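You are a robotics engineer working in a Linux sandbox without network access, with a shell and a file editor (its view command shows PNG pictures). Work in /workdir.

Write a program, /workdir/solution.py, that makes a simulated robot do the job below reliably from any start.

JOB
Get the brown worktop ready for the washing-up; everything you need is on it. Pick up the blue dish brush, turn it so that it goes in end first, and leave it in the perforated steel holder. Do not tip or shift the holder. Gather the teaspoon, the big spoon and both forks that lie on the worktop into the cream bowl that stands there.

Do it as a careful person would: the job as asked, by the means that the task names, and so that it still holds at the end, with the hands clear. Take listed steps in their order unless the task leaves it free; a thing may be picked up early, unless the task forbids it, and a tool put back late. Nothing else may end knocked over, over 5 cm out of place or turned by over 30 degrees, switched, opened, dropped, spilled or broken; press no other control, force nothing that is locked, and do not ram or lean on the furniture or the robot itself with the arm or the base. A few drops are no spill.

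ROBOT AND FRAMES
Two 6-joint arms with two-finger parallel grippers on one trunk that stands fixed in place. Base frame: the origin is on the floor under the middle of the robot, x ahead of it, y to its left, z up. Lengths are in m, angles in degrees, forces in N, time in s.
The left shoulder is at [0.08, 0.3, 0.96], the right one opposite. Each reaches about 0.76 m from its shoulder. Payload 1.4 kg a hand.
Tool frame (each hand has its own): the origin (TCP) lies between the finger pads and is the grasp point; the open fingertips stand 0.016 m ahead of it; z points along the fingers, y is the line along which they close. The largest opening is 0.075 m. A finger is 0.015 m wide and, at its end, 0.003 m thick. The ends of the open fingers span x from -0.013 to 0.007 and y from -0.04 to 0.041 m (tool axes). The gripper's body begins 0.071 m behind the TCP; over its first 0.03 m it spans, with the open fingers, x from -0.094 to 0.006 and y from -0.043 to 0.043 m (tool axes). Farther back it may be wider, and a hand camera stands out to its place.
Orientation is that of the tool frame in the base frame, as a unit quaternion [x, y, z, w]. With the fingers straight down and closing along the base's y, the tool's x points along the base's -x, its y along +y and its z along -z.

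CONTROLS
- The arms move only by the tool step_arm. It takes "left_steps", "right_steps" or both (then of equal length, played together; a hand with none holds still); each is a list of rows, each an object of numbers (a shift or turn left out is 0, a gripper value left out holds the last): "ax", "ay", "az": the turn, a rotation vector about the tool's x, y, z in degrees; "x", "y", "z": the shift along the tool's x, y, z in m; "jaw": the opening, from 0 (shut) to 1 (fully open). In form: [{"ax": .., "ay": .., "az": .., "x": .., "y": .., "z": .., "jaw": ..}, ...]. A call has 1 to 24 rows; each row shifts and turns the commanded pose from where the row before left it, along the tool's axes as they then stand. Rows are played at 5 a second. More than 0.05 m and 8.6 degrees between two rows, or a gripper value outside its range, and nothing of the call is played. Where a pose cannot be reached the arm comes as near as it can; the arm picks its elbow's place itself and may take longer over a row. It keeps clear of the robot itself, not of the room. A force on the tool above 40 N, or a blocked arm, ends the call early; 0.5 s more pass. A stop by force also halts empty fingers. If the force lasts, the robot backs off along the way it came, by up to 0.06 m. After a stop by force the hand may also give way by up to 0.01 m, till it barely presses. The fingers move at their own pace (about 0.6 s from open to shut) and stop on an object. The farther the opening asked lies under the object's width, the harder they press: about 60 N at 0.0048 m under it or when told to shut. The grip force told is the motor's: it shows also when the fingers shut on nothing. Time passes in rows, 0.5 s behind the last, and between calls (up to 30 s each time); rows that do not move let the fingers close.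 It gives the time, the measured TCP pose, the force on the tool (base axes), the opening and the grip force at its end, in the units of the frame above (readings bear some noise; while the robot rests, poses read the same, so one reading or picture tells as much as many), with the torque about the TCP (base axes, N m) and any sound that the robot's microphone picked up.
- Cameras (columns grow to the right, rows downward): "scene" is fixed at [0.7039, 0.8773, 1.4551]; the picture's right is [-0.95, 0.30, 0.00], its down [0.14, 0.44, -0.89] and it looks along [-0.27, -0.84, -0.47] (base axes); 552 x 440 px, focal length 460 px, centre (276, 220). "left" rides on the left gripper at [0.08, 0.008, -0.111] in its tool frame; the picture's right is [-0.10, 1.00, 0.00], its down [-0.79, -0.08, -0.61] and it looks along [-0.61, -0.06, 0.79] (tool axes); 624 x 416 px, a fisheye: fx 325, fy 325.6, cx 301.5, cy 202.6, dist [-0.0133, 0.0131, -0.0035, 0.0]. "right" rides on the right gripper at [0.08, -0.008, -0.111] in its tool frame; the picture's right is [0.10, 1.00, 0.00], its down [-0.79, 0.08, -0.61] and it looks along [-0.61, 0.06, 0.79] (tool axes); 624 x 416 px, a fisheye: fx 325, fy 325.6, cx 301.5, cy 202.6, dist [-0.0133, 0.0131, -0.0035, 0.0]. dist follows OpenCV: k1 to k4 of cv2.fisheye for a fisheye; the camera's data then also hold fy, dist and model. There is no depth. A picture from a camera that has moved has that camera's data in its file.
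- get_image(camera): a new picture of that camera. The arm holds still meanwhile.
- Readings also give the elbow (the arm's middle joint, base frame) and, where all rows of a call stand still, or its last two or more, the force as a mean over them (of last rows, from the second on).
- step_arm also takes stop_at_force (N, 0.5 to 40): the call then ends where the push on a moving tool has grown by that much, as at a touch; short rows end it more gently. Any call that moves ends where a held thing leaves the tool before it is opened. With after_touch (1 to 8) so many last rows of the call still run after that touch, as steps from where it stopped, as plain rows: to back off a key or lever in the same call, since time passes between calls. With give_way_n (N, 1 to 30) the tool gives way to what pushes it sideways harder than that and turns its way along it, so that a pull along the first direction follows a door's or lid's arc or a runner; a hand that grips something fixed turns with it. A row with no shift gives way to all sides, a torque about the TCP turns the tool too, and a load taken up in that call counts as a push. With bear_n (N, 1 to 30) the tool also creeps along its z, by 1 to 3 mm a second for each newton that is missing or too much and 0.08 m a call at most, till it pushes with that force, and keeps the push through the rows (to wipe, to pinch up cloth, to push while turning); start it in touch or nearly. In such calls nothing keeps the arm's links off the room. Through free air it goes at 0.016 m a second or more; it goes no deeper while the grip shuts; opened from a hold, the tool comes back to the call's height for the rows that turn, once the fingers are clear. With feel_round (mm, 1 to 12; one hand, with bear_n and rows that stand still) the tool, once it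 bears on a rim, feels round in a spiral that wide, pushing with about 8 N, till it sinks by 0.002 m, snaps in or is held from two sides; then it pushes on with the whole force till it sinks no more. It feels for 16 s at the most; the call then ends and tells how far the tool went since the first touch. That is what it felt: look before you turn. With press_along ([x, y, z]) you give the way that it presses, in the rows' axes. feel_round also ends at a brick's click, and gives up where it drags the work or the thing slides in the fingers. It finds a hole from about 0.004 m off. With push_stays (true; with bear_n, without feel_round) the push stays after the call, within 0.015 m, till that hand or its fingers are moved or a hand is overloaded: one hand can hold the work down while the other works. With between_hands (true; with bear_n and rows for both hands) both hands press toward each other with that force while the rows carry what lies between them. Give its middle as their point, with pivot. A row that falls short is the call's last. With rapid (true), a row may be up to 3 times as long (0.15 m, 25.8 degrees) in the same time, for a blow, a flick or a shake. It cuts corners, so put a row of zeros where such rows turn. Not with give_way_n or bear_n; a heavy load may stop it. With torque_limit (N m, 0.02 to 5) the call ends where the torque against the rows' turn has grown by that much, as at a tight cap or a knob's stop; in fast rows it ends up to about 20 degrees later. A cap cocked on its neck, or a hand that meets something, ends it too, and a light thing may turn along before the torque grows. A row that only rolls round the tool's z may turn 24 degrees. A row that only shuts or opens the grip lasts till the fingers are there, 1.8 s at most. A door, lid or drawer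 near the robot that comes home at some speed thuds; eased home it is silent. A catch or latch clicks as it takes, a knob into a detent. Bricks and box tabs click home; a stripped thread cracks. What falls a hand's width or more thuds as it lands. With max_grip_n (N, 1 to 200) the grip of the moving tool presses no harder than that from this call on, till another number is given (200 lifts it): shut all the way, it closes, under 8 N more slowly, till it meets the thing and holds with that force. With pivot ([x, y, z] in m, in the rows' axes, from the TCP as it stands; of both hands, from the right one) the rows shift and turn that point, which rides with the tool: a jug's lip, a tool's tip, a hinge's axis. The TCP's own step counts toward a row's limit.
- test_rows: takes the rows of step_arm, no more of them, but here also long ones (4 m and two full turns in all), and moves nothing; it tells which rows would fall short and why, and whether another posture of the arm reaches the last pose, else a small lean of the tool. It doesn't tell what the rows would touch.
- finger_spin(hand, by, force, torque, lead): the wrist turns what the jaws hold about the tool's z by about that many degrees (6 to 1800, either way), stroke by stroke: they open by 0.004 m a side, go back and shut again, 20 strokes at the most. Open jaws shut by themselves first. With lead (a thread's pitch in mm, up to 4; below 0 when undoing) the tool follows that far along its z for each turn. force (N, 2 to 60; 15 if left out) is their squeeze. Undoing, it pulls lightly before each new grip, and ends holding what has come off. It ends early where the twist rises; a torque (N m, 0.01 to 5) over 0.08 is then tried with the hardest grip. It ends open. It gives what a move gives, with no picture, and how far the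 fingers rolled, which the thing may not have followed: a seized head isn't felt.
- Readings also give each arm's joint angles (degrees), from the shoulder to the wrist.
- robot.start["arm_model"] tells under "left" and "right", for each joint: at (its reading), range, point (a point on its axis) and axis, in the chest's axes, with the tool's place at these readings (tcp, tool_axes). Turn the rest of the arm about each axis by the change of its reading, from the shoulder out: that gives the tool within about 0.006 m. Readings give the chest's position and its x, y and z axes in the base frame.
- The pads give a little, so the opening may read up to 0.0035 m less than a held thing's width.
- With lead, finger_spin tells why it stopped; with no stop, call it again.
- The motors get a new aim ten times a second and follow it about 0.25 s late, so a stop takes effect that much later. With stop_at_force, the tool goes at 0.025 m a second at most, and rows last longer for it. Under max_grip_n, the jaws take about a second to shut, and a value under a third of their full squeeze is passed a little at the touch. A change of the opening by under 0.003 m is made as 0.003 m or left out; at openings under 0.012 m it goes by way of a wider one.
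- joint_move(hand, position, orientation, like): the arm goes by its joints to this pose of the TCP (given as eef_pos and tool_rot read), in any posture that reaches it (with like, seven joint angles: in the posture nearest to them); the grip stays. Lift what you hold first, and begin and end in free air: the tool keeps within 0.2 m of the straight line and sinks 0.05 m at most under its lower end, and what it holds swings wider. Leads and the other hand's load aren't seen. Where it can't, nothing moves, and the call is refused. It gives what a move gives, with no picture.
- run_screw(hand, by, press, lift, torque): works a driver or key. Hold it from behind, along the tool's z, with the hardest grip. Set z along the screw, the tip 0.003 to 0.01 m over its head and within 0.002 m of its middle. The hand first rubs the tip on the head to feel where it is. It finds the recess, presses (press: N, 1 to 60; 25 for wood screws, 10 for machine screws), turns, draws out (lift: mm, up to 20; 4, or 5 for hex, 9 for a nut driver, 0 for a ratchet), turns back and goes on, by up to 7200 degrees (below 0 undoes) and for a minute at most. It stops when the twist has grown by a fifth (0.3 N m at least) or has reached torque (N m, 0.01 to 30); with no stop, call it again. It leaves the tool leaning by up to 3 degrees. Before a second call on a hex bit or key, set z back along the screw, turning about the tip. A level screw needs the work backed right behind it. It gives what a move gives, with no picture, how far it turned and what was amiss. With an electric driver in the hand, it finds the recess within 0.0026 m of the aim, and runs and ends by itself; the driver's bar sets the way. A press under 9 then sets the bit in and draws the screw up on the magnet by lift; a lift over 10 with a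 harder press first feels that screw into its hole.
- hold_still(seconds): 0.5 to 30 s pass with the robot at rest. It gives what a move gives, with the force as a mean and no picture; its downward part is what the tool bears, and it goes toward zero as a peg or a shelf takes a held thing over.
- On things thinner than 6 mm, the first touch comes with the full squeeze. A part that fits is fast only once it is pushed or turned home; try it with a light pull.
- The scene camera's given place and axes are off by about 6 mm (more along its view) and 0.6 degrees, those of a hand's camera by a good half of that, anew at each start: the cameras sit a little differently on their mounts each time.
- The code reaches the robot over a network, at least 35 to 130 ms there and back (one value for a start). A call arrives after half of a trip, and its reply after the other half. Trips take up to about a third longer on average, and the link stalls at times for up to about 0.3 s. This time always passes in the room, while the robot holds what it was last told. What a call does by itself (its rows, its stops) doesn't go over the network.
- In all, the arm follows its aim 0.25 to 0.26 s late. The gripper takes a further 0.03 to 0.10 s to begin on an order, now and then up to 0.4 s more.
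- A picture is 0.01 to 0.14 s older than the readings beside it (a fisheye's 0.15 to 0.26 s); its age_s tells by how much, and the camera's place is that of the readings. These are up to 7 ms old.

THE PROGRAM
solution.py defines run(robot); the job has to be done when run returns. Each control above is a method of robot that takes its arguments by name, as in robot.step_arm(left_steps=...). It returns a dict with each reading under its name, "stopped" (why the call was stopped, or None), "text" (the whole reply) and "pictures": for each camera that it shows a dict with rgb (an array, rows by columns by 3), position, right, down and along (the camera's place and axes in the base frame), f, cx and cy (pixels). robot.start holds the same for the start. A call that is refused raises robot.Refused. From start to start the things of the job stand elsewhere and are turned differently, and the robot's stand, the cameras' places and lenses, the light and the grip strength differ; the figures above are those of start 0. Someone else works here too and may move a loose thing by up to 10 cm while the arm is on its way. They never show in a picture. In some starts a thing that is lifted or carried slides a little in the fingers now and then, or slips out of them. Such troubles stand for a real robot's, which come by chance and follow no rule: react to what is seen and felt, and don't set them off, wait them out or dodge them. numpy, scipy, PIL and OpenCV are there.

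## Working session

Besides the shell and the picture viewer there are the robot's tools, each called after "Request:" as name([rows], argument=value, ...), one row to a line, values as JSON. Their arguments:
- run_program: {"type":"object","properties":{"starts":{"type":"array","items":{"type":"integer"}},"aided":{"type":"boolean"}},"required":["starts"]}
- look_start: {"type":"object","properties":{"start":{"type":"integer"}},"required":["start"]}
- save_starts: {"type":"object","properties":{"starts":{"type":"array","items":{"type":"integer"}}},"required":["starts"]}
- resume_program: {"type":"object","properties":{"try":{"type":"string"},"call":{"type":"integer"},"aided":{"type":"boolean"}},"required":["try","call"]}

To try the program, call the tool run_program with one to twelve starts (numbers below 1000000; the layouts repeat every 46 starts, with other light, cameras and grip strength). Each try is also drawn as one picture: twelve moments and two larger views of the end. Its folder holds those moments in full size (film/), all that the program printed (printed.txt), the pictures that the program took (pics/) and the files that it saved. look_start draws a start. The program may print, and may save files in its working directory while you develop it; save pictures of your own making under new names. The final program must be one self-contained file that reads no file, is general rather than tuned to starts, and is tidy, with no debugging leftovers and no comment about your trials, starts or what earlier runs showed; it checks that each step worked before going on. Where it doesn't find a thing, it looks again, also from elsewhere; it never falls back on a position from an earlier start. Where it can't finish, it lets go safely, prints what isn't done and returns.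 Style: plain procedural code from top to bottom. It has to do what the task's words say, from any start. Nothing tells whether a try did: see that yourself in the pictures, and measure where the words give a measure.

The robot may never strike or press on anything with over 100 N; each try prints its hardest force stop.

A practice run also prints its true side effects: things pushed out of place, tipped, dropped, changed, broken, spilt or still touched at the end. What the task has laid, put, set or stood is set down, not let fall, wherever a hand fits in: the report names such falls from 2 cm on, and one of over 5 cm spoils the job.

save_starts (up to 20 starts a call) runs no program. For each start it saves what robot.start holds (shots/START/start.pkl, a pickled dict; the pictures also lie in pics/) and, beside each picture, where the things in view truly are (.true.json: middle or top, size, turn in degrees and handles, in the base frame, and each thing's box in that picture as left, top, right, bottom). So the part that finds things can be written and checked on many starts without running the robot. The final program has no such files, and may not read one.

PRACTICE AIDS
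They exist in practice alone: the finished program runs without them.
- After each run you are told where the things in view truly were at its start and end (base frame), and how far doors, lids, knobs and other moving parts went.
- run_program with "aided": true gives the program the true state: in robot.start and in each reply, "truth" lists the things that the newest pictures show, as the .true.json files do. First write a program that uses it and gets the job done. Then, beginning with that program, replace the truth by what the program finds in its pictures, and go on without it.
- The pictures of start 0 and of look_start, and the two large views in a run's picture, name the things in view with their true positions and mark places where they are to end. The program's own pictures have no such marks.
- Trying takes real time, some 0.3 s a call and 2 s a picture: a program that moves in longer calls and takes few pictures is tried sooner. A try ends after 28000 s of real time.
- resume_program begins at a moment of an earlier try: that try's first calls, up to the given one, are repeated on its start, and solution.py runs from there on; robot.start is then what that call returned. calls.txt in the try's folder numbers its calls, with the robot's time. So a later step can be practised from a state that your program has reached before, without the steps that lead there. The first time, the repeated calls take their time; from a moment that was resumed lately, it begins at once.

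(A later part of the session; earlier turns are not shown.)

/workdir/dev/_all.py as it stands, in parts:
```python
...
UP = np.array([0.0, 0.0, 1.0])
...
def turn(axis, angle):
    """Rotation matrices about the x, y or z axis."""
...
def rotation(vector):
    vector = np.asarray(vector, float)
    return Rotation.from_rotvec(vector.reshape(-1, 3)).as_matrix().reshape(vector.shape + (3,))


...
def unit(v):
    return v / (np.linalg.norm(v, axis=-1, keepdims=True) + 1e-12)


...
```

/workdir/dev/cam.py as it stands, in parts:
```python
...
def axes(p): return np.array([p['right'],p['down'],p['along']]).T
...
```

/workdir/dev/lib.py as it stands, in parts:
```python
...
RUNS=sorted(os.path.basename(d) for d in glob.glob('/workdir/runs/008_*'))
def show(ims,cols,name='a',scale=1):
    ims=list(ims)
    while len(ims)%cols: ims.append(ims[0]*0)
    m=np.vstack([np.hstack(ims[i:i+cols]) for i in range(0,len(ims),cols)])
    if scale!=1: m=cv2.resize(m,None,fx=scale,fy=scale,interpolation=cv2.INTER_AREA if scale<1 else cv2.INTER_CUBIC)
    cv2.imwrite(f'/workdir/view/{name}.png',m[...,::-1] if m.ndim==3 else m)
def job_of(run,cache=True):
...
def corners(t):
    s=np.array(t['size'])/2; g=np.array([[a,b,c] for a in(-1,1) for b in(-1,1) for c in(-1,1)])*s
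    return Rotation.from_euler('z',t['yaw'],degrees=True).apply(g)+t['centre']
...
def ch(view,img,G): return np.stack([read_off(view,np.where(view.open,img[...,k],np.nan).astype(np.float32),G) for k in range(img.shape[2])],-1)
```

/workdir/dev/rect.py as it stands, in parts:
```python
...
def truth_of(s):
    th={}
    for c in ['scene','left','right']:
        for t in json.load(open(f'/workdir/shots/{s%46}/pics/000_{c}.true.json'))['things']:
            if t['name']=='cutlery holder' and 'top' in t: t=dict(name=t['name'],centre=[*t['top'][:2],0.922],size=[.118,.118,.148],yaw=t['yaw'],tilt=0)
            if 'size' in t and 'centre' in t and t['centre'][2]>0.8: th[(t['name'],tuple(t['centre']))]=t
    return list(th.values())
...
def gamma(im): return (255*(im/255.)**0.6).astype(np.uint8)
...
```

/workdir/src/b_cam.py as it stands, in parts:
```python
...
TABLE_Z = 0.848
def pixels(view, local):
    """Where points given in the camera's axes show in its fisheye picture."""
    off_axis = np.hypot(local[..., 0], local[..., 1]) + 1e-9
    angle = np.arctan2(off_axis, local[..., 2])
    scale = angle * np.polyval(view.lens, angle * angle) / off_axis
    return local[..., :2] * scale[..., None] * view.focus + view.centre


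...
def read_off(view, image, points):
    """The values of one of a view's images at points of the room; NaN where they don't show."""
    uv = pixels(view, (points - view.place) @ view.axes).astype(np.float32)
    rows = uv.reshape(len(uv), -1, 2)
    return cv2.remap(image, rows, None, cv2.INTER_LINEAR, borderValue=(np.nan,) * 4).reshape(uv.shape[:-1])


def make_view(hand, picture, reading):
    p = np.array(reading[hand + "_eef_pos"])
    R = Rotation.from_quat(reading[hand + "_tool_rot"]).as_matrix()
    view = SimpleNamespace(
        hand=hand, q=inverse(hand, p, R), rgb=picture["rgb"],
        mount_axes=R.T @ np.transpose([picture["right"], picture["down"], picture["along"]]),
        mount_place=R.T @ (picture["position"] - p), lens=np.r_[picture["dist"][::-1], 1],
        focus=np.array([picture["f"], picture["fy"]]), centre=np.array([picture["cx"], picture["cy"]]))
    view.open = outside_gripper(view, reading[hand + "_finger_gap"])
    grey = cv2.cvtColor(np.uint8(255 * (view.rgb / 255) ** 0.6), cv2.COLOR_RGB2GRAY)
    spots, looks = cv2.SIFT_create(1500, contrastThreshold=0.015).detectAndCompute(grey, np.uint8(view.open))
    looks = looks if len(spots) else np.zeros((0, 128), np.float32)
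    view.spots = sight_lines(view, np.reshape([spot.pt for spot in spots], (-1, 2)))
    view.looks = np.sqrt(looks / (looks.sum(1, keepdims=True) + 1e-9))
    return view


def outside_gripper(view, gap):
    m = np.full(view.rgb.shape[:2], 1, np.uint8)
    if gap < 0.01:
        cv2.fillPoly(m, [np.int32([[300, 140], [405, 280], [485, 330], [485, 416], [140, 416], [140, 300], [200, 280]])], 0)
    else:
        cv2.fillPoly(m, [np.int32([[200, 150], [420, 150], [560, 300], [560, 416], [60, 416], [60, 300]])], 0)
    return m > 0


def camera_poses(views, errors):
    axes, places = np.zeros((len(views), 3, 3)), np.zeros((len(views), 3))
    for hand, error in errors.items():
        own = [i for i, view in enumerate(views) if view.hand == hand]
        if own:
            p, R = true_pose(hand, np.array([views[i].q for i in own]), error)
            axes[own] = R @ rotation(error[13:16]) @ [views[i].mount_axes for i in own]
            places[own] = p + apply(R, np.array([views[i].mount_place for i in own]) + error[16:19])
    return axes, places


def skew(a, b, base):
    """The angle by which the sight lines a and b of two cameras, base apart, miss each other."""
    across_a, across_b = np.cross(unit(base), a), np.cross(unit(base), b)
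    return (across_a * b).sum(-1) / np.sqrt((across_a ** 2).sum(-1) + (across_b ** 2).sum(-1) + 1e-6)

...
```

View /workdir/view/a.png

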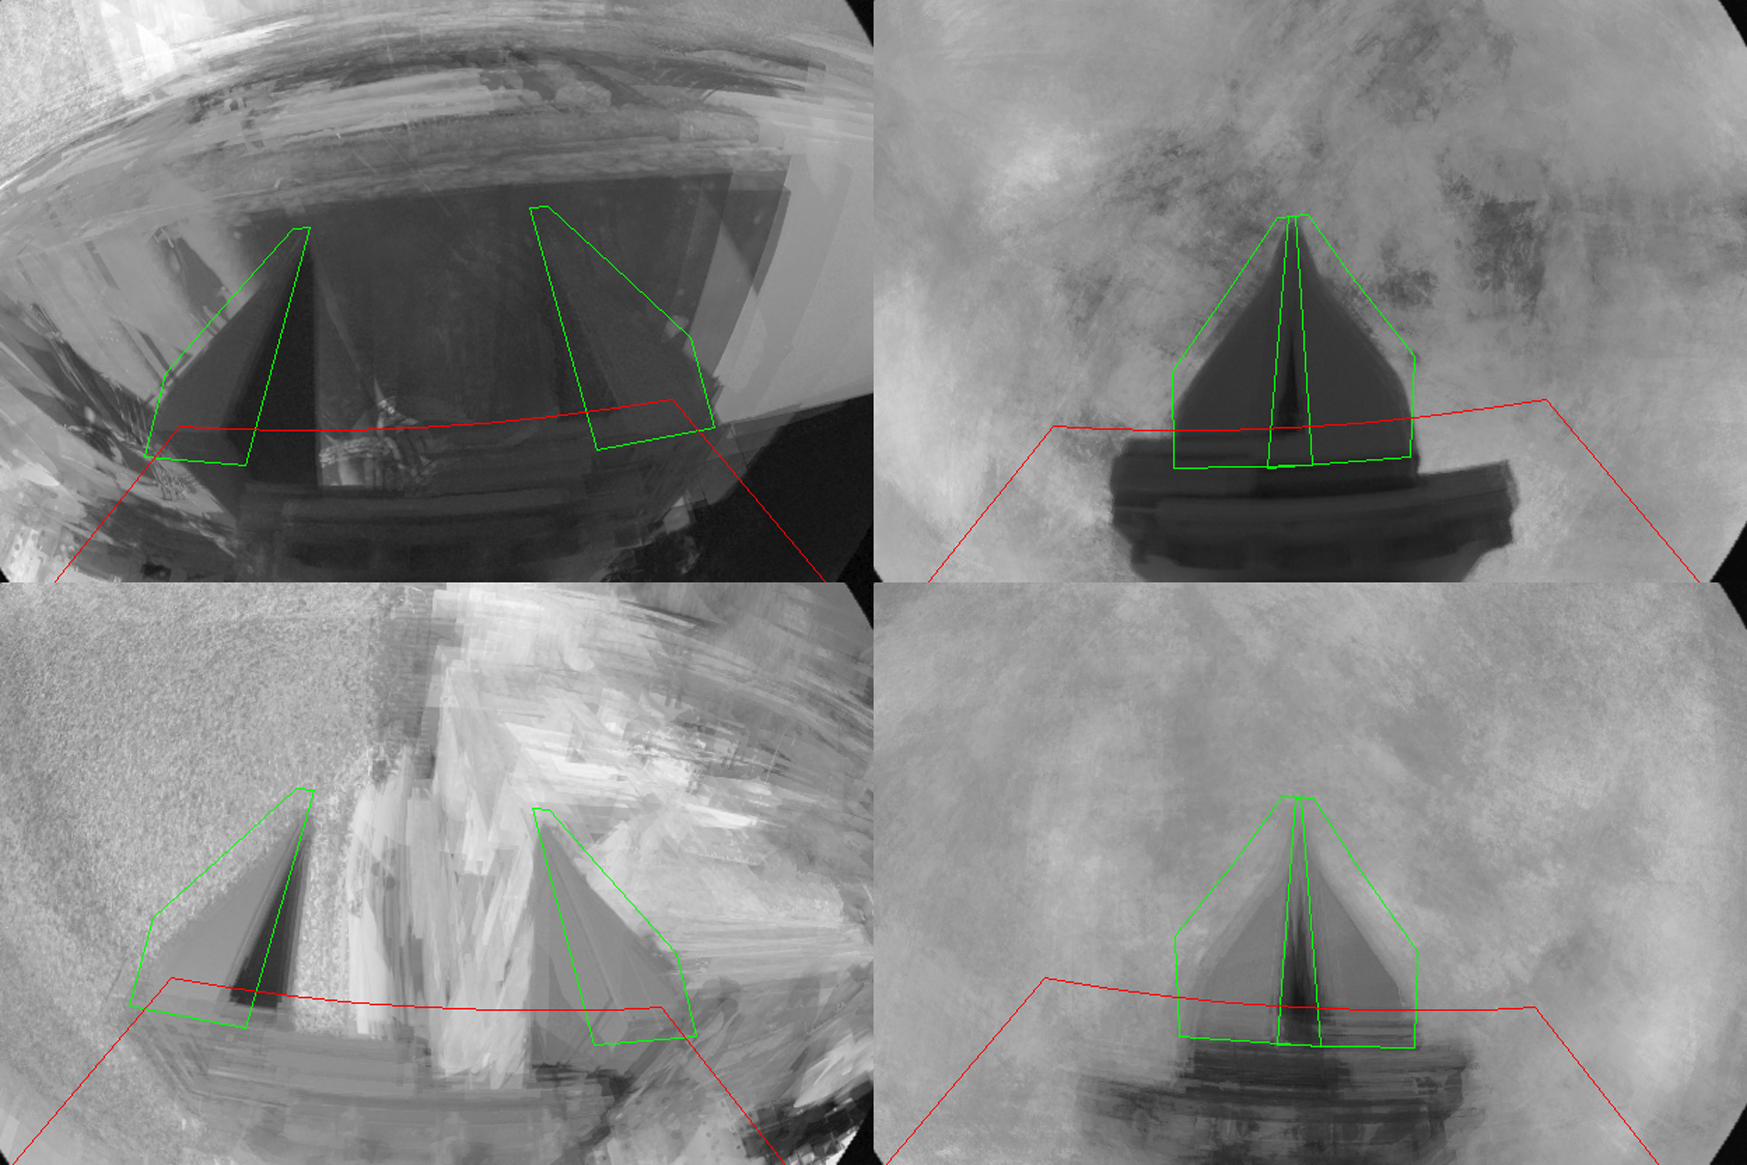

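```bash
cd /workdir/src && python3 - <<'E'
s=open('b_cam.py').read()
a=s.index('def outside_gripper'); b=s.index('def camera_poses')
s=s[:a]+'''def outside_gripper(view, gap):
    """The pixels that show the room, not the camera's own gripper or the lens's dark corners."""
    finger = np.array([[8, -2, 19], [8, 6, 19], [7, 27, -45], [7, 24, -70], [7, -3, -70], [-94, -3, -50]]) / 1000
    finger[:, 1] += gap / 2
    body = np.array([[8, -50, -62], [8, 0, -64], [8, 50, -62], [20, 40, -110], [20, -40, -110]]) / 1000
    mask = np.zeros(view.rgb.shape[:2], np.uint8)
    cv2.circle(mask, np.int32(view.centre), int(1.04 * view.focus[0]), 1, -1)
    for part in finger, finger * [1, -1, 1], body:
        cv2.fillConvexPoly(mask, cv2.convexHull(np.int32(pixels(view, (part - view.mount_place) @ view.mount_axes))), 0)
    return mask > 0


def colour_cues(view):
    """Images in which the things stand out: steel from the brown top, blue plastic, and light from dark."""
    red, green, blue = cv2.split(cv2.GaussianBlur(np.float32(view.rgb), (0, 0), 0.7))
    brown = view.open & (red > 1.2 * green + 2) & (red > 1.1 * blue) & (blue > 0.7 * green)
    usual = np.median(green[brown] / red[brown]) if brown.sum() > 500 else 0.65
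    cues = {"steel": np.clip((green - usual * red) / (red + 20), -0.05, 0.35) / 0.12,
            "blue": np.clip((blue - np.maximum(green, red)) / (blue + 20), -0.05, 0.3) / 0.15,
            "light": np.log(green + 10) / 0.4}
    return {name: np.float32(np.where(view.open, image, np.nan)) for name, image in cues.items()}


'''+s[b:]
s=s.replace('''    grey = cv2.cvtColor(np.uint8(255''','''    view.cues = colour_cues(view)
    grey = cv2.cvtColor(np.uint8(255''')
s=s.replace('''    scale = angle * np.polyval(view.lens, angle * angle) / off_axis
    return local[..., :2] * scale[..., None] * view.focus + view.centre
''','''    scale = angle * np.polyval(np.float32(view.lens), angle * angle) / off_axis
    return local[..., :2] * scale[..., None] * np.float32(view.focus) + np.float32(view.centre)
''')
s=s.replace('''    uv = pixels(view, (points - view.place) @ view.axes).astype(np.float32)
''','''    uv = pixels(view, np.float32((points - view.place) @ view.axes))
''')
open('b_cam.py','w').write(s)
E
cat > c_see.py <<'E'
# ---------------------------------------------------------------- the things' shapes
# A thing's x runs along it towards its head (upwards for what stands). Its outline is a list of
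# point pairs, one just inside and one just outside, each as (along, raised, sideways, towards the camera).

BOWL_RADIUS, BOWL_HEIGHT = 0.086, 0.062
HOLDER_RADIUS, HOLDER_HEIGHT = 0.059, 0.148
SHAKER_RADIUS, SHAKER_HEIGHT = 0.021, 0.088
STANDING = turn("y", -np.pi / 2)


def long_shape(along, half_width, raised, cue, is_round=False, scale=0.001):
    """The shape of a long thing from its profile in mm, as it lies on the worktop."""
    along, half_width, raised = np.array([along, half_width, raised]) * scale
    s = np.linspace(along[0] + 0.005, along[-1] - 0.005, 30)
    w, z = np.interp(s, along, half_width), np.interp(s, along, raised)
    sides = [np.c_[s, z, np.maximum(w - 0.002, 0), 0 * s], np.c_[s, z, w + 0.003, 0 * s]]
    ends = [[[along[i] + way * step, raised[i], share * w[i], 0]
             for i, way in ((0, -1), (-1, 1)) for share in (0.1, 0.3, 0.6)] for step in (-0.004, 0.004)]
    half = np.concatenate([sides, ends], 1)
    return SimpleNamespace(outline=np.stack([half, half * [1, 1, -1, 1]], 1), cue=cue, is_round=is_round,
                           stands=False, along=along, half_width=half_width, raised=raised)


def standing_shape(radius, height, rim, walls, foot):
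    """The shape of a round standing thing; rim, walls and foot tell at which angles and heights edges show."""
    points = [(height, a) for a in rim] + [(height * share, 82) for share in walls] + [(0.002, a) for a in foot]
    z, angle = np.transpose(points) * [[1], [np.pi / 180]]
    half = np.array([np.c_[z, 0 * z, r * np.sin(angle), r * np.cos(angle)] for r in (radius - 0.003, radius + 0.004)])
    return SimpleNamespace(outline=np.stack([half, half * [1, 1, -1, 1]], 1), cue="light", is_round=True,
                           stands=True, radius=radius, height=height)


SPOON_PROFILE = ([-94.5, -90, -50, 0, 30, 38, 50, 64, 80, 90, 94.5], [2, 5.5, 5, 4, 3, 10, 17, 19.5, 16, 10, 2],
                 [2, 2, 6, 12, 16, 16, 15, 15, 15, 15, 15])
SHAPES = {
    "fork": long_shape([-97.5, -92, -50, 0, 15, 25, 38, 55, 75, 97.5], [2, 5.5, 5, 3, 3.5, 7, 12, 12.5, 12, 11.5],
                       [2, 2, 5, 11, 12, 10, 5, 2, 8, 20], "steel"),
    "big spoon": long_shape(*SPOON_PROFILE, "steel"),
    "teaspoon": long_shape(*SPOON_PROFILE, "steel", scale=0.00074),
    "brush": long_shape([-125, -118, -110, -60, -10, 30, 70, 82, 92, 102, 115, 123], [3, 9, 11, 12, 10, 8, 8, 10, 17, 20, 15, 5],
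                        [7, 7, 8, 13, 22, 30, 34, 33, 31, 30, 30, 30], "blue", is_round=True),
    "bowl": standing_shape(BOWL_RADIUS, BOWL_HEIGHT, range(5, 180, 10), [], []),
    "holder": standing_shape(HOLDER_RADIUS, HOLDER_HEIGHT, range(45, 180, 15), np.linspace(0.1, 0.9, 9), range(10, 80, 20)),
    "salt shaker": standing_shape(SHAKER_RADIUS, SHAKER_HEIGHT, [], np.linspace(0.1, 0.7, 6), range(10, 80, 20)),
}


# ---------------------------------------------------------------- finding the things

def optimise(score, middle, spread, rounds=10, count=150):
    """Maximise score, which rates many parameter rows at once, by sampling round the best ones so far."""
    draw = np.random.default_rng(0)
    middle, spread = np.array(middle, float), np.array(spread, float)
    best, shape = middle, np.diag(spread)
    for _ in range(rounds):
        rows = np.vstack([best, middle + draw.standard_normal((count, len(shape))) @ shape])
        rating = score(rows)
        elite = rows[np.argsort(-rating)[:max(count // 8, 12)]]
        shape = np.vstack([(elite - middle) / np.sqrt(len(elite)), np.diag(spread * 0.02)])
        best, middle = elite[0], elite.mean(0)
    return best, rating.max()


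def outline_points(shape, view, p, R):
    sideways = R[..., 1]
    if shape.is_round:
        sideways = unit(np.cross(R[..., 0], view.place - p))
    basis = np.stack([R[..., 0], R[..., 2], sideways, np.cross(sideways, R[..., 0])], -2)
    return p[:, None] + shape.outline.reshape(-1, 4) @ basis


def outline_fit(shape, views, p, R):
    """For each pose: how well the pictures show the shape's outline there (0 to 1), and the share of it in sight."""
    fit = seen = weights = 0
    for view in views:
        values = read_off(view, view.cues[shape.cue], outline_points(shape, view, p, R))
        inside, outside = values.reshape(len(p), 2, 2, -1).transpose(1, 0, 2, 3)
        contrast = np.tanh(inside - outside)
        contrast = contrast.mean(1) if shape.stands else 0.75 * contrast.min(1) + 0.25 * contrast.max(1)
        weight = 1 / np.maximum(np.linalg.norm(view.place - p, axis=1), 0.2) ** 3
        fit = fit + weight * np.nan_to_num(contrast).mean(1)
        seen = seen + weight * np.isfinite(contrast).mean(1)
        weights = weights + weight
    return fit / (seen + 0.1 * weights) * 1.1, seen / weights


def fit_thing(name, views, p, R, spread, rounds=10):
    """Fit a thing near the pose p, R. spread: how far it may be shifted along, and turned about, its own axes."""
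    def poses(rows):
        return p + rows[:, :3] @ R.T, R @ rotation(rows[:, 3:])

    def score(rows):
        return outline_fit(SHAPES[name], views, *poses(rows))[0] - 0.002 * ((rows / (spread + 1e-9)) ** 2).sum(1)

    spread = np.array(spread, float)
    p, R = poses(optimise(score, np.zeros(6), spread, rounds)[0][None])
    (fit,), (seen,) = outline_fit(SHAPES[name], views, p, R)
    return SimpleNamespace(name=name, p=p[0], R=R[0], fit=fit, seen=seen)


def table_grid(low, high, step, z):
    x, y = np.meshgrid(np.arange(low[0], high[0], step), np.arange(low[1], high[1], step), indexing="ij")
    return np.stack([x, y, np.full_like(x, z)], -1)


def peaks(rating, count, apart):
    """The indices of the highest values that lie at least so many cells apart."""
    rating, found = rating.copy(), []
    for _ in range(count):
        i, j = np.unravel_index(rating.argmax(), rating.shape)
        found.append((i, j))
        rating[max(i - apart, 0):i + apart + 1, max(j - apart, 0):j + apart + 1] = -np.inf
    return found


def find_standing(name, views, low, high):
    """The places within the corners low and high that look most like this standing thing, the best first."""
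    grid = table_grid(low, high, 0.006, TABLE_Z)
    rating = np.array([outline_fit(SHAPES[name], views, row, STANDING)[0] for row in grid])
    found = [fit_thing(name, views, grid[at], STANDING, [0, 0.004, 0.004, 0, 0, 0], 5) for at in peaks(rating, 4, 5)]
    return sorted(found, key=lambda thing: -thing.fit)


def top_map(views, cue, grid):
    """A cue as seen from above, merged from the views, with all but narrow bright shapes taken out."""
    total, weights = 0, 1e-6
    for view in views:
        values = read_off(view, view.cues[cue], grid)
        weight = np.isfinite(values) * (view.place[2] - grid[..., 2]) ** 2 / np.linalg.norm(view.place - grid, axis=-1) ** 5
        total, weights = total + weight * np.nan_to_num(values), weights + weight
    merged = cv2.GaussianBlur(np.float32(total / weights), (0, 0), 0.7)
    disc = cv2.getStructuringElement(cv2.MORPH_ELLIPSE, (23, 23))
    return np.tanh(cv2.morphologyEx(merged, cv2.MORPH_TOPHAT, disc))


def find_lying(name, views, low, high, count):
    """The poses within the corners low and high that look most like this lying thing, the best first."""
    shape, step, border = SHAPES[name], 0.002, 66
    grid = table_grid(low - step * border, high + step * border, step, TABLE_Z + shape.raised.mean())
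    above = top_map(views, shape.cue, grid)
    x, y = np.mgrid[-border:border + 1, -border:border + 1] * step
    yaws, ratings = np.radians(np.arange(0, 360, 4)), []
    for yaw in yaws:
        s, side = x * np.cos(yaw) + y * np.sin(yaw), np.abs(y * np.cos(yaw) - x * np.sin(yaw))
        off = np.maximum(side - np.interp(s, shape.along, shape.half_width), np.abs(s) - shape.along[-1])
        inside, around = off < 0, (off > 0.002) & (off < 0.008)
        ratings.append(cv2.matchTemplate(above, np.float32(inside / inside.sum() - around / around.sum()), cv2.TM_CCORR))
    found = []
    for i, j in peaks(np.max(ratings, 0), count, 20):
        R = turn("z", yaws[np.argmax([rating[i, j] for rating in ratings])])
        p = np.r_[grid[i + border, j + border, :2], TABLE_Z]
        found.append(fit_thing(name, views, p, R, [0.005, 0.003, 0.002, 0, 0.02, 0.04], 8))
    return sorted(found, key=lambda thing: -thing.fit)


E
cd ../dev && rm -f ../runs/*/job.pkl && cat >> lib.py <<'E'
NAMES={'dish brush':'brush','cutlery holder':'holder','spoon':'big spoon'}
def err(th,t):
    c=[x for x in th if NAMES.get(x['name'],x['name'])==t.name]; c=min(c,key=lambda x:np.linalg.norm(x['centre'][:2]-t.p[:2]))
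    if SHAPES[t.name].stands: return np.r_[(t.p[:2]-c['centre'][:2])*1e3,0,0]
    Rt=turn('z',np.radians(c['yaw'])); d=(t.p-[*c['centre'][:2],TABLE_Z])@Rt*1e3
    return np.r_[d,(np.degrees(np.arctan2(t.R[1,0],t.R[0,0]))-c['yaw']+180)%360-180]
E
cat > t_find.py <<'E'
from lib import *
low,high=np.array([.33,-.56]),np.array([.8,.62])
for run in RUNS[int(sys.argv[1]):int(sys.argv[2])]:
    job=job_of(run); th=truth_of(int(run.split('start')[1])); print(run)
    for n in SHAPES:
        t=time.time()
        F=find_standing(n,job.views,low,high) if SHAPES[n].stands else find_lying(n,job.views,low,high,3 if n=='brush' else 6)
        print(f'  {n:12s}{time.time()-t:4.1f}s',' '.join(f"{f.fit:.2f}"+(str(err(th,f).round().astype(int).tolist()).replace(' ','') if np.linalg.norm(err(th,f)[:2])<30 else '-') for f in F))
E
export OMP_NUM_THREADS=1 OPENBLAS_NUM_THREADS=1; (python3 t_find.py 0 3 > /tmp/o1 & python3 t_find.py 3 6 > /tmp/o2; wait); cat /tmp/o1 /tmp/o2
```

```text
008_start46
  fork         1.8s 0.71[-1,-1,-3,0] 0.66[4,2,-1,0] 0.49- 0.32- 0.21- 0.17-
  big spoon    1.7s 0.67[-3,-3,-1,2] 0.54- 0.53- 0.35- 0.16- 0.09-
  teaspoon     1.7s 0.63[2,2,2,0] 0.47- 0.47- 0.45- 0.18- 0.13-
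  brush        1.2s 0.56[-7,-5,-3,0] 0.51[-6,-5,-2,-2] 0.18-
008_start54
  fork         1.8s 0.71[-5,0,-2,1] 0.66[4,-3,-1,0] 0.48- 0.36- 0.08- 0.01-
  big spoon    1.7s 0.64[-3,0,1,1] 0.51- 0.48- 0.21- 0.15- 0.11-
  teaspoon     1.7s 0.65[-2,0,2,2] 0.45- 0.45- 0.44- 0.40- 0.20-
  brush        1.2s 0.74[-6,0,1,0] 0.73[-7,1,3,0] 0.32-Traceback (most recent call last):
  File "/workdir/dev/t_find.py", line 7, in <module>
    F=find_standing(n,job.views,low,high) if SHAPES[n].stands else find_lying(n,job.views,low,high,3 if n=='brush' else 6)
      ~~~~~~~~~~~~~^^^^^^^^^^^^^^^^^^^^^^
  File "/workdir/dev/_all.py", line 367, in find_standing
    rating = np.array([outline_fit(SHAPES[name], views, row, STANDING)[0] for row in grid])
                       ~~~~~~~~~~~^^^^^^^^^^^^^^^^^^^^^^^^^^^^^^^^^^^^
  File "/workdir/dev/_all.py", line 324, in outline_fit
    values = read_off(view, view.cues[shape.cue], outline_points(shape, view, p, R))
                                                  ~~~~~~~~~~~~~~^^^^^^^^^^^^^^^^^^^
  File "/workdir/dev/_all.py", line 316, in outline_points
    basis = np.stack([R[..., 0], R[..., 2], sideways, np.cross(sideways, R[..., 0])], -2)
    raise ValueError('all input arrays must have the same shape')
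ValueError: all input arrays must have the same shape
Traceback (most recent call last):
  File "/workdir/dev/t_find.py", line 7, in <module>
    F=find_standing(n,job.views,low,high) if SHAPES[n].stands else find_lying(n,job.views,low,high,3 if n=='brush' else 6)
      ~~~~~~~~~~~~~^^^^^^^^^^^^^^^^^^^^^^
  File "/workdir/dev/_all.py", line 367, in find_standing
    rating = np.array([outline_fit(SHAPES[name], views, row, STANDING)[0] for row in grid])
                       ~~~~~~~~~~~^^^^^^^^^^^^^^^^^^^^^^^^^^^^^^^^^^^^
  File "/workdir/dev/_all.py", line 324, in outline_fit
    values = read_off(view, view.cues[shape.cue], outline_points(shape, view, p, R))
                                                  ~~~~~~~~~~~~~~^^^^^^^^^^^^^^^^^^^
  File "/workdir/dev/_all.py", line 316, in outline_points
    basis = np.stack([R[..., 0], R[..., 2], sideways, np.cross(sideways, R[..., 0])], -2)
ValueError: all input arrays must have the same shape
```

```bash
cd /workdir/src && sed -i 's/basis = np.stack(\[R\[..., 0\], R\[..., 2\], sideways, np.cross(sideways, R\[..., 0\])\], -2)/basis = np.stack(np.broadcast_arrays(R[..., 0], R[..., 2], sideways, np.cross(sideways, R[..., 0])), -2)/' c_see.py && cd ../dev && cat > par.sh <<'E'
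export OMP_NUM_THREADS=1 OPENBLAS_NUM_THREADS=1
(python3 $1 $2 $3 > /tmp/o1 2>&1 & python3 $1 $3 $4 > /tmp/o2 2>&1; wait); cat /tmp/o1 /tmp/o2
E
sed -i 's/3 if n==.brush. else 6)/2 if n=="brush" else 5)/' t_find.py; sh par.sh t_find.py 0 6 12
```

```text
008_start46
  fork         1.5s 0.71[-1,-1,-3,0] 0.66[4,2,-1,0] 0.49- 0.32- 0.17-
  big spoon    1.5s 0.67[-3,-3,-1,2] 0.54- 0.53- 0.35- 0.16-
  teaspoon     1.5s 0.63[2,2,2,0] 0.47- 0.47- 0.45- 0.18-
  brush        1.1s 0.56[-7,-5,-3,0] 0.51[-6,-5,-2,-2]
  bowl         1.5s 0.78[-5,-3,0,0] 0.19- 0.18- 0.16-
  holder       1.7s 0.59[-4,-3,0,0] 0.28- 0.25- 0.22-
  salt shaker  1.0s 0.69[-4,-2,0,0] 0.55- 0.52- 0.48-
008_start47
  fork         1.6s 0.69[-4,0,-1,0] 0.64[0,-2,0,-1] 0.52- 0.40- 0.26-
  big spoon    1.4s 0.60[-1,-1,1,2] 0.55- 0.53- 0.51- 0.36-
  teaspoon     1.5s 0.68[-1,-3,1,1] 0.52- 0.49- 0.41- 0.27-
  brush        1.1s 0.74[-8,-1,-2,0] 0.27-
  bowl         1.4s 0.79[-3,0,0,0] 0.20- 0.18- 0.15-
  holder       1.7s 0.41[-4,-4,0,0] 0.28- 0.21- 0.21-
  salt shaker  1.0s 0.63[-1,4,0,0] 0.55- 0.46- 0.38-
008_start49
  fork         1.5s 0.58[0,-3,-7,0] 0.52- 0.46[11,3,-3,0] 0.29- 0.20-
  big spoon    1.5s 0.68[-7,0,-2,1] 0.45- 0.40- 0.33- 0.20-
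  teaspoon     1.5s 0.61[-5,-3,0,4] 0.54- 0.52- 0.43- 0.19-
  brush        1.0s 0.77[-1,-1,-4,0] 0.20-
  bowl         1.5s 0.67[-10,-2,0,0] 0.36- 0.25- 0.20-
  holder       1.7s 0.68[-8,0,0,0] 0.31- 0.25- 0.23-
  salt shaker  1.0s 0.64[-7,-4,0,0] 0.50- 0.50- 0.39-
008_start54
  fork         1.6s 0.71[-5,0,-2,1] 0.66[4,-3,-1,0] 0.48- 0.08- 0.01-
  big spoon    1.5s 0.64[-3,0,1,1] 0.51- 0.48- 0.15- 0.11-
  teaspoon     1.5s 0.65[-2,0,2,2] 0.45- 0.45- 0.40- 0.20-
  brush        1.0s 0.74[-6,0,1,0] 0.73[-7,1,3,0]
  bowl         1.5s 0.54[-6,-2,0,0] 0.19- 0.17- 0.17-
  holder       1.7s 0.53[-4,-1,0,0] 0.29- 0.25- 0.21-
  salt shaker  1.0s 0.69[-2,3,0,0] 0.46- 0.44- 0.42-
008_start55
  fork         1.4s 0.57[-9,2,-1,1] 0.51- 0.48[-3,7,-3,0] 0.45- 0.44-
  big spoon    1.4s 0.67[-5,2,-1,1] 0.48- 0.39- 0.18- 0.15-
  teaspoon     1.5s 0.68[-5,-4,-1,1] 0.51- 0.37- 0.36- 0.21-
  brush        1.1s 0.79[-6,3,-2,0] 0.48-
  bowl         1.4s 0.76[-8,0,0,0] 0.20- 0.17- 0.16-
  holder       1.7s 0.61[-8,2,0,0] 0.30- 0.27- 0.22-
  salt shaker  1.0s 0.69[-9,0,0,0] 0.57- 0.51- 0.51-
008_start58
  fork         1.5s 0.70[-4,-1,-1,0] 0.67[-2,-1,1,0] 0.55- 0.30- 0.30-
  big spoon    1.4s 0.71[2,-2,2,1] 0.55- 0.44- 0.30- 0.29-
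  teaspoon     1.4s 0.55[1,0,1,-1] 0.51- 0.48- 0.44- 0.43-
  brush        1.0s 0.79[-7,1,0,0] 0.33-
  bowl         1.4s 0.80[-7,-1,0,0] 0.24- 0.19- 0.17-
  holder       1.8s 0.68[-6,1,0,0] 0.24- 0.22- 0.22[27,-1,0,0]
  salt shaker  1.0s 0.74[-4,0,0,0] 0.52- 0.46- 0.45-
008_start59
  fork         1.6s 0.72[-3,-1,0,0] 0.56[5,-1,1,0] 0.48- 0.40- 0.20-
  big spoon    1.5s 0.72[-4,-2,1,1] 0.51- 0.44- 0.36- 0.25-
  teaspoon     1.5s 0.69[2,4,2,0] 0.48- 0.45- 0.41- 0.40-
  brush        1.1s 0.74[-8,-1,-1,0] 0.27-
  bowl         1.5s 0.70[-6,-3,0,0] 0.26- 0.23- 0.20-
  holder       1.7s 0.66[-5,-4,0,0] 0.29- 0.23- 0.23-
  salt shaker  1.0s 0.69[0,2,0,0] 0.47- 0.45- 0.43-
008_start64
  fork         1.5s 0.65[-4,1,-4,1] 0.53[-2,-2,-6,0] 0.45- 0.20- 0.19-
  big spoon    1.5s 0.60[-3,0,-1,2] 0.43- 0.40- 0.14- 0.13-
  teaspoon     1.5s 0.51[-1,-1,-1,0] 0.48- 0.47- 0.20- 0.18-
  brush        1.0s 0.73[-5,-2,-4,0] 0.25-
  bowl         1.5s 0.39[-7,-4,0,0] 0.25- 0.24- 0.22-
  holder       1.9s 0.67[-5,1,0,0] 0.23- 0.22- 0.22-
  salt shaker  0.9s 0.69[-4,6,0,0] 0.51- 0.50- 0.48-
008_start68
  fork         1.5s 0.68[-5,2,0,0] 0.55[-1,-5,-2,0] 0.42- 0.37- 0.18-
  big spoon    1.5s 0.57[3,-1,0,-1] 0.55- 0.48- 0.33- 0.10-
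  teaspoon     1.4s 0.74[-1,4,3,0] 0.38- 0.36- 0.18- 0.11-
  brush        1.0s 0.68[-3,0,-1,0] 0.20-
  bowl         1.5s 0.78[-6,-2,0,0] 0.17- 0.16- 0.16-
  holder       1.8s 0.58[-5,-1,0,0] 0.20- 0.20- 0.20-
  salt shaker  1.0s 0.61[-3,2,0,0] 0.41- 0.37- 0.36-
008_start69
  fork         1.6s 0.72[4,3,-3,0] 0.51[4,-1,-1,1] 0.48- 0.32- 0.31-
  big spoon    1.6s 0.63[1,-1,-2,0] 0.51- 0.23- 0.21- 0.13-
  teaspoon     1.5s 0.60[0,0,0,0] 0.41- 0.35- 0.34- 0.26-
  brush        1.0s 0.69[-3,0,-4,0] 0.30-
  bowl         1.5s 0.80[-6,-1,0,0] 0.24- 0.20- 0.20-
  holder       1.7s 0.65[-4,0,0,0] 0.26- 0.25- 0.22-
  salt shaker  0.9s 0.70[-3,4,0,0] 0.55- 0.46- 0.40-
008_start76
  fork         1.4s 0.72[-4,0,0,0] 0.65[-1,-5,-2,1] 0.42- 0.32- 0.25-
  big spoon    1.5s 0.58- 0.54- 0.43[2,-1,5,2] 0.37- 0.14-
  teaspoon     1.5s 0.70[0,2,0,-1] 0.54- 0.48- 0.46- 0.43-
  brush        1.0s 0.67[-4,-2,0,0] 0.32-
  bowl         1.5s 0.80[-5,-3,0,0] 0.26- 0.25- 0.20-
  holder       1.7s 0.62[-2,0,0,0] 0.26- 0.24- 0.23-
  salt shaker  0.9s 0.69[-5,3,0,0] 0.49- 0.45- 0.43-
008_start77
  fork         1.4s 0.68[1,0,-1,1] 0.53- 0.46[0,2,-2,-1] 0.35- 0.17-
  big spoon    1.4s 0.68[-2,-3,-1,0] 0.51- 0.34- 0.34- 0.21-
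  teaspoon     1.4s 0.66[-2,-3,1,3] 0.43- 0.28- 0.26- 0.20-
  brush        1.0s 0.72[-6,-3,-3,0] 0.33-
  bowl         1.4s 0.81[-4,-1,0,0] 0.22- 0.20- 0.18-
  holder       1.7s 0.66[-4,-2,0,0] 0.26- 0.24[29,-3,0,0] 0.22-
  salt shaker  0.9s 0.78[1,1,0,0] 0.57- 0.47- 0.45-
```

```bash
cd /workdir/dev && cat > t_shape.py <<'E'
from lib import *
import warnings; warnings.simplefilter('ignore')
acc={n:[] for n in ['fork','big spoon','teaspoon','brush']}; extra=[]
for run in RUNS:
    job=job_of(run); th=truth_of(int(run.split('start')[1]))
    for t in th:
        n=NAMES.get(t['name'],t['name'])
        if n not in acc: continue
        sh=SHAPES[n]; f=fit_thing(n,job.views,np.r_[t['centre'][:2],TABLE_Z]-[.004,0,0],turn('z',np.radians(t['yaw'])),[.004,.003,.002,0,.02,.03])
        S,W=np.meshgrid(np.arange(-.14,.14,.0004),np.arange(-.035,.035,.0004)); P=f.p+np.stack([S,W,np.interp(S,sh.along,sh.raised)],-1)@f.R.T
        V=sorted(job.views,key=lambda v:np.linalg.norm((v.place-f.p)[:2])+9*(outline_fit(sh,[v],f.p[None],f.R[None])[1][0]<.8))[:3]
        acc[n].append((np.nanmean([read_off(v,v.cues[sh.cue],P) for v in V],0),np.nanmean([ch(v,v.rgb,P) for v in V],0)))
        if run.endswith('76') and n=='big spoon': extra=[gamma(np.nan_to_num(ch(v,v.rgb,P))) for v in V[:2]]; print(t,f.fit)
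ims=[]
for n,a in acc.items():
    sh=SHAPES[n]; c=cv2.cvtColor(np.uint8(np.clip(np.nanmean([x[0] for x in a],0)*90+30,0,255)),cv2.COLOR_GRAY2RGB); r=gamma(np.nanmean([x[1] for x in a],0))
    o=np.r_[np.c_[sh.along,sh.half_width],np.c_[sh.along,-sh.half_width][::-1]]
    cv2.polylines(c,[np.int32((o+[.14,.035])/.0004)],True,(0,255,0)); ims+=[c,r]
show(ims+extra,2)
E
python3 t_shape.py
```

```text
{'name': 'spoon', 'centre': [0.379, -0.388, 0.857], 'size': [0.189, 0.039, 0.018], 'yaw': -88.0, 'tilt': 0, 'foot_top_z': [0.848, 0.866], 'handles': [[0.378, -0.362, 0.856]], 'box': [472, 274, 570, 306]} 0.4291831652668266
```

View /workdir/view/a.png

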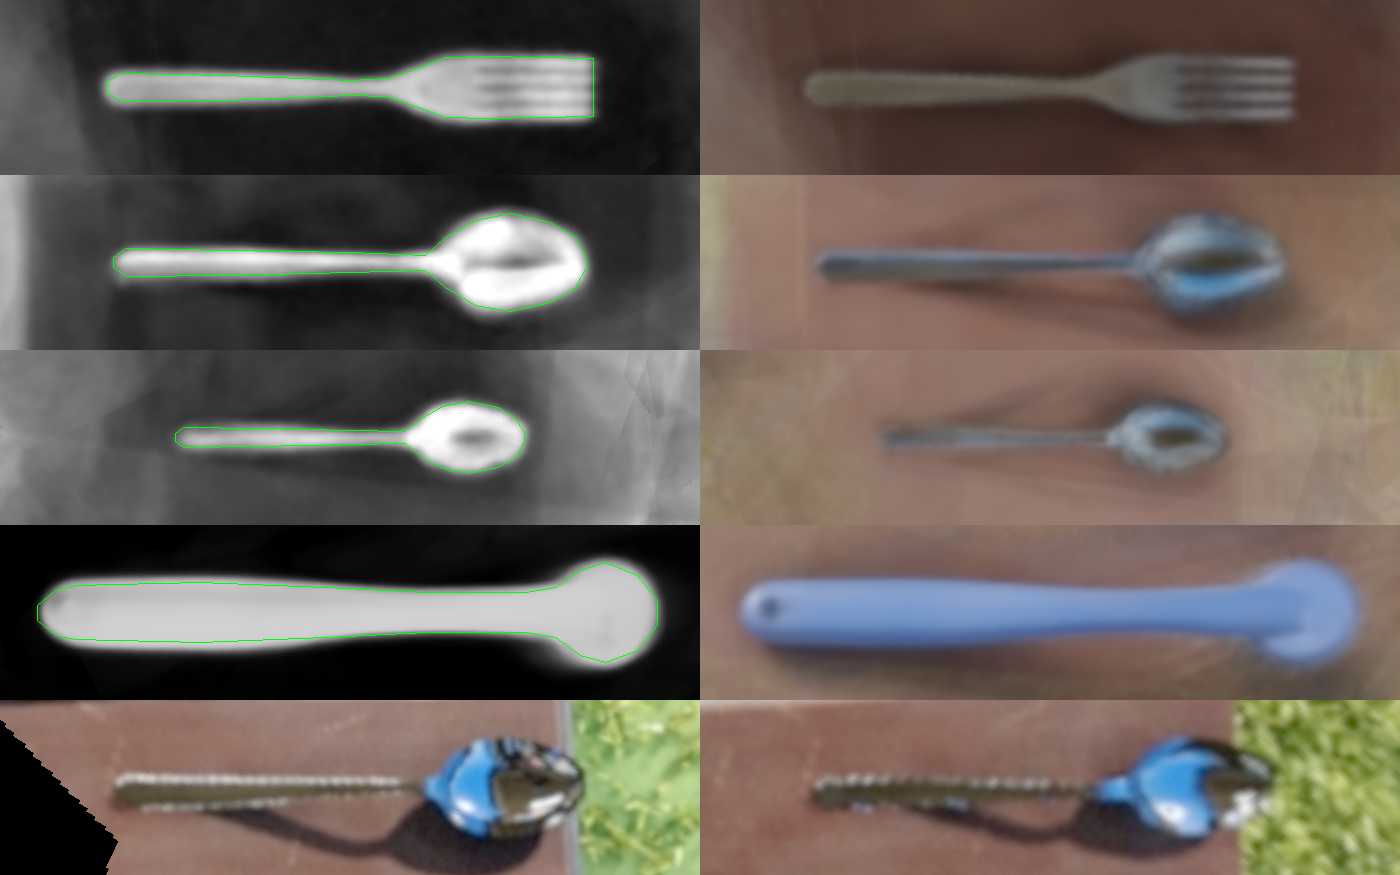

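```bash
cd /workdir/dev && cat > t_bowl.py <<'E'
from lib import *
C=[]
for run in RUNS:
    job=job_of(run); th=truth_of(int(run.split('start')[1])); b=[t for t in th if t['name']=='bowl'][0]
    f=fit_thing('bowl',job.views,np.r_[b['centre'][:2],TABLE_Z],STANDING,[0,.006,.006,0,0,0])
    for v in job.views:
        d=v.place-f.p-[0,0,.03]; el=np.degrees(np.arcsin(unit(d)[2]))
        if outline_fit(SHAPES['bowl'],[v],f.p[None],STANDING)[1][0]>.95: C.append((el,v,f))
C.sort(key=lambda c:c[0]); ims=[]
for el,v,f in C[:4]+C[12:16]:
    d=unit(v.place-f.p-[0,0,.03]); e1=unit(np.cross(UP,d)); e2=np.cross(d,e1)
    a,b=np.meshgrid(np.arange(-.11,.11,.0005),np.arange(.08,-.08,-.0005)); P=f.p+[0,0,.03]+a[...,None]*e1+b[...,None]*e2
    im=gamma(np.nan_to_num(ch(v,v.rgb,P)))
    for r,z in [(.086,.062),(.077,.04),(.066,.025),(.055,.015),(.04,0)]:
        t=np.linspace(0,6.3,60); X=f.p+np.c_[r*np.cos(t),r*np.sin(t),z+0*t]; X=X-v.place; X=v.place+X*(((f.p+[0,0,.03]-v.place)@d)/(X@d))[:,None]-f.p-[0,0,.03]
        for u in np.c_[X@e1+.11,.08-X@e2]/.0005: cv2.circle(im,np.int32(u),1,(0,255,0),-1)
    cv2.putText(im,f'{el:.0f}',(3,15),0,.5,(255,255,0)); ims.append(im)
show(ims,4)
E
python3 t_bowl.py
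```

```text
(no output)
```

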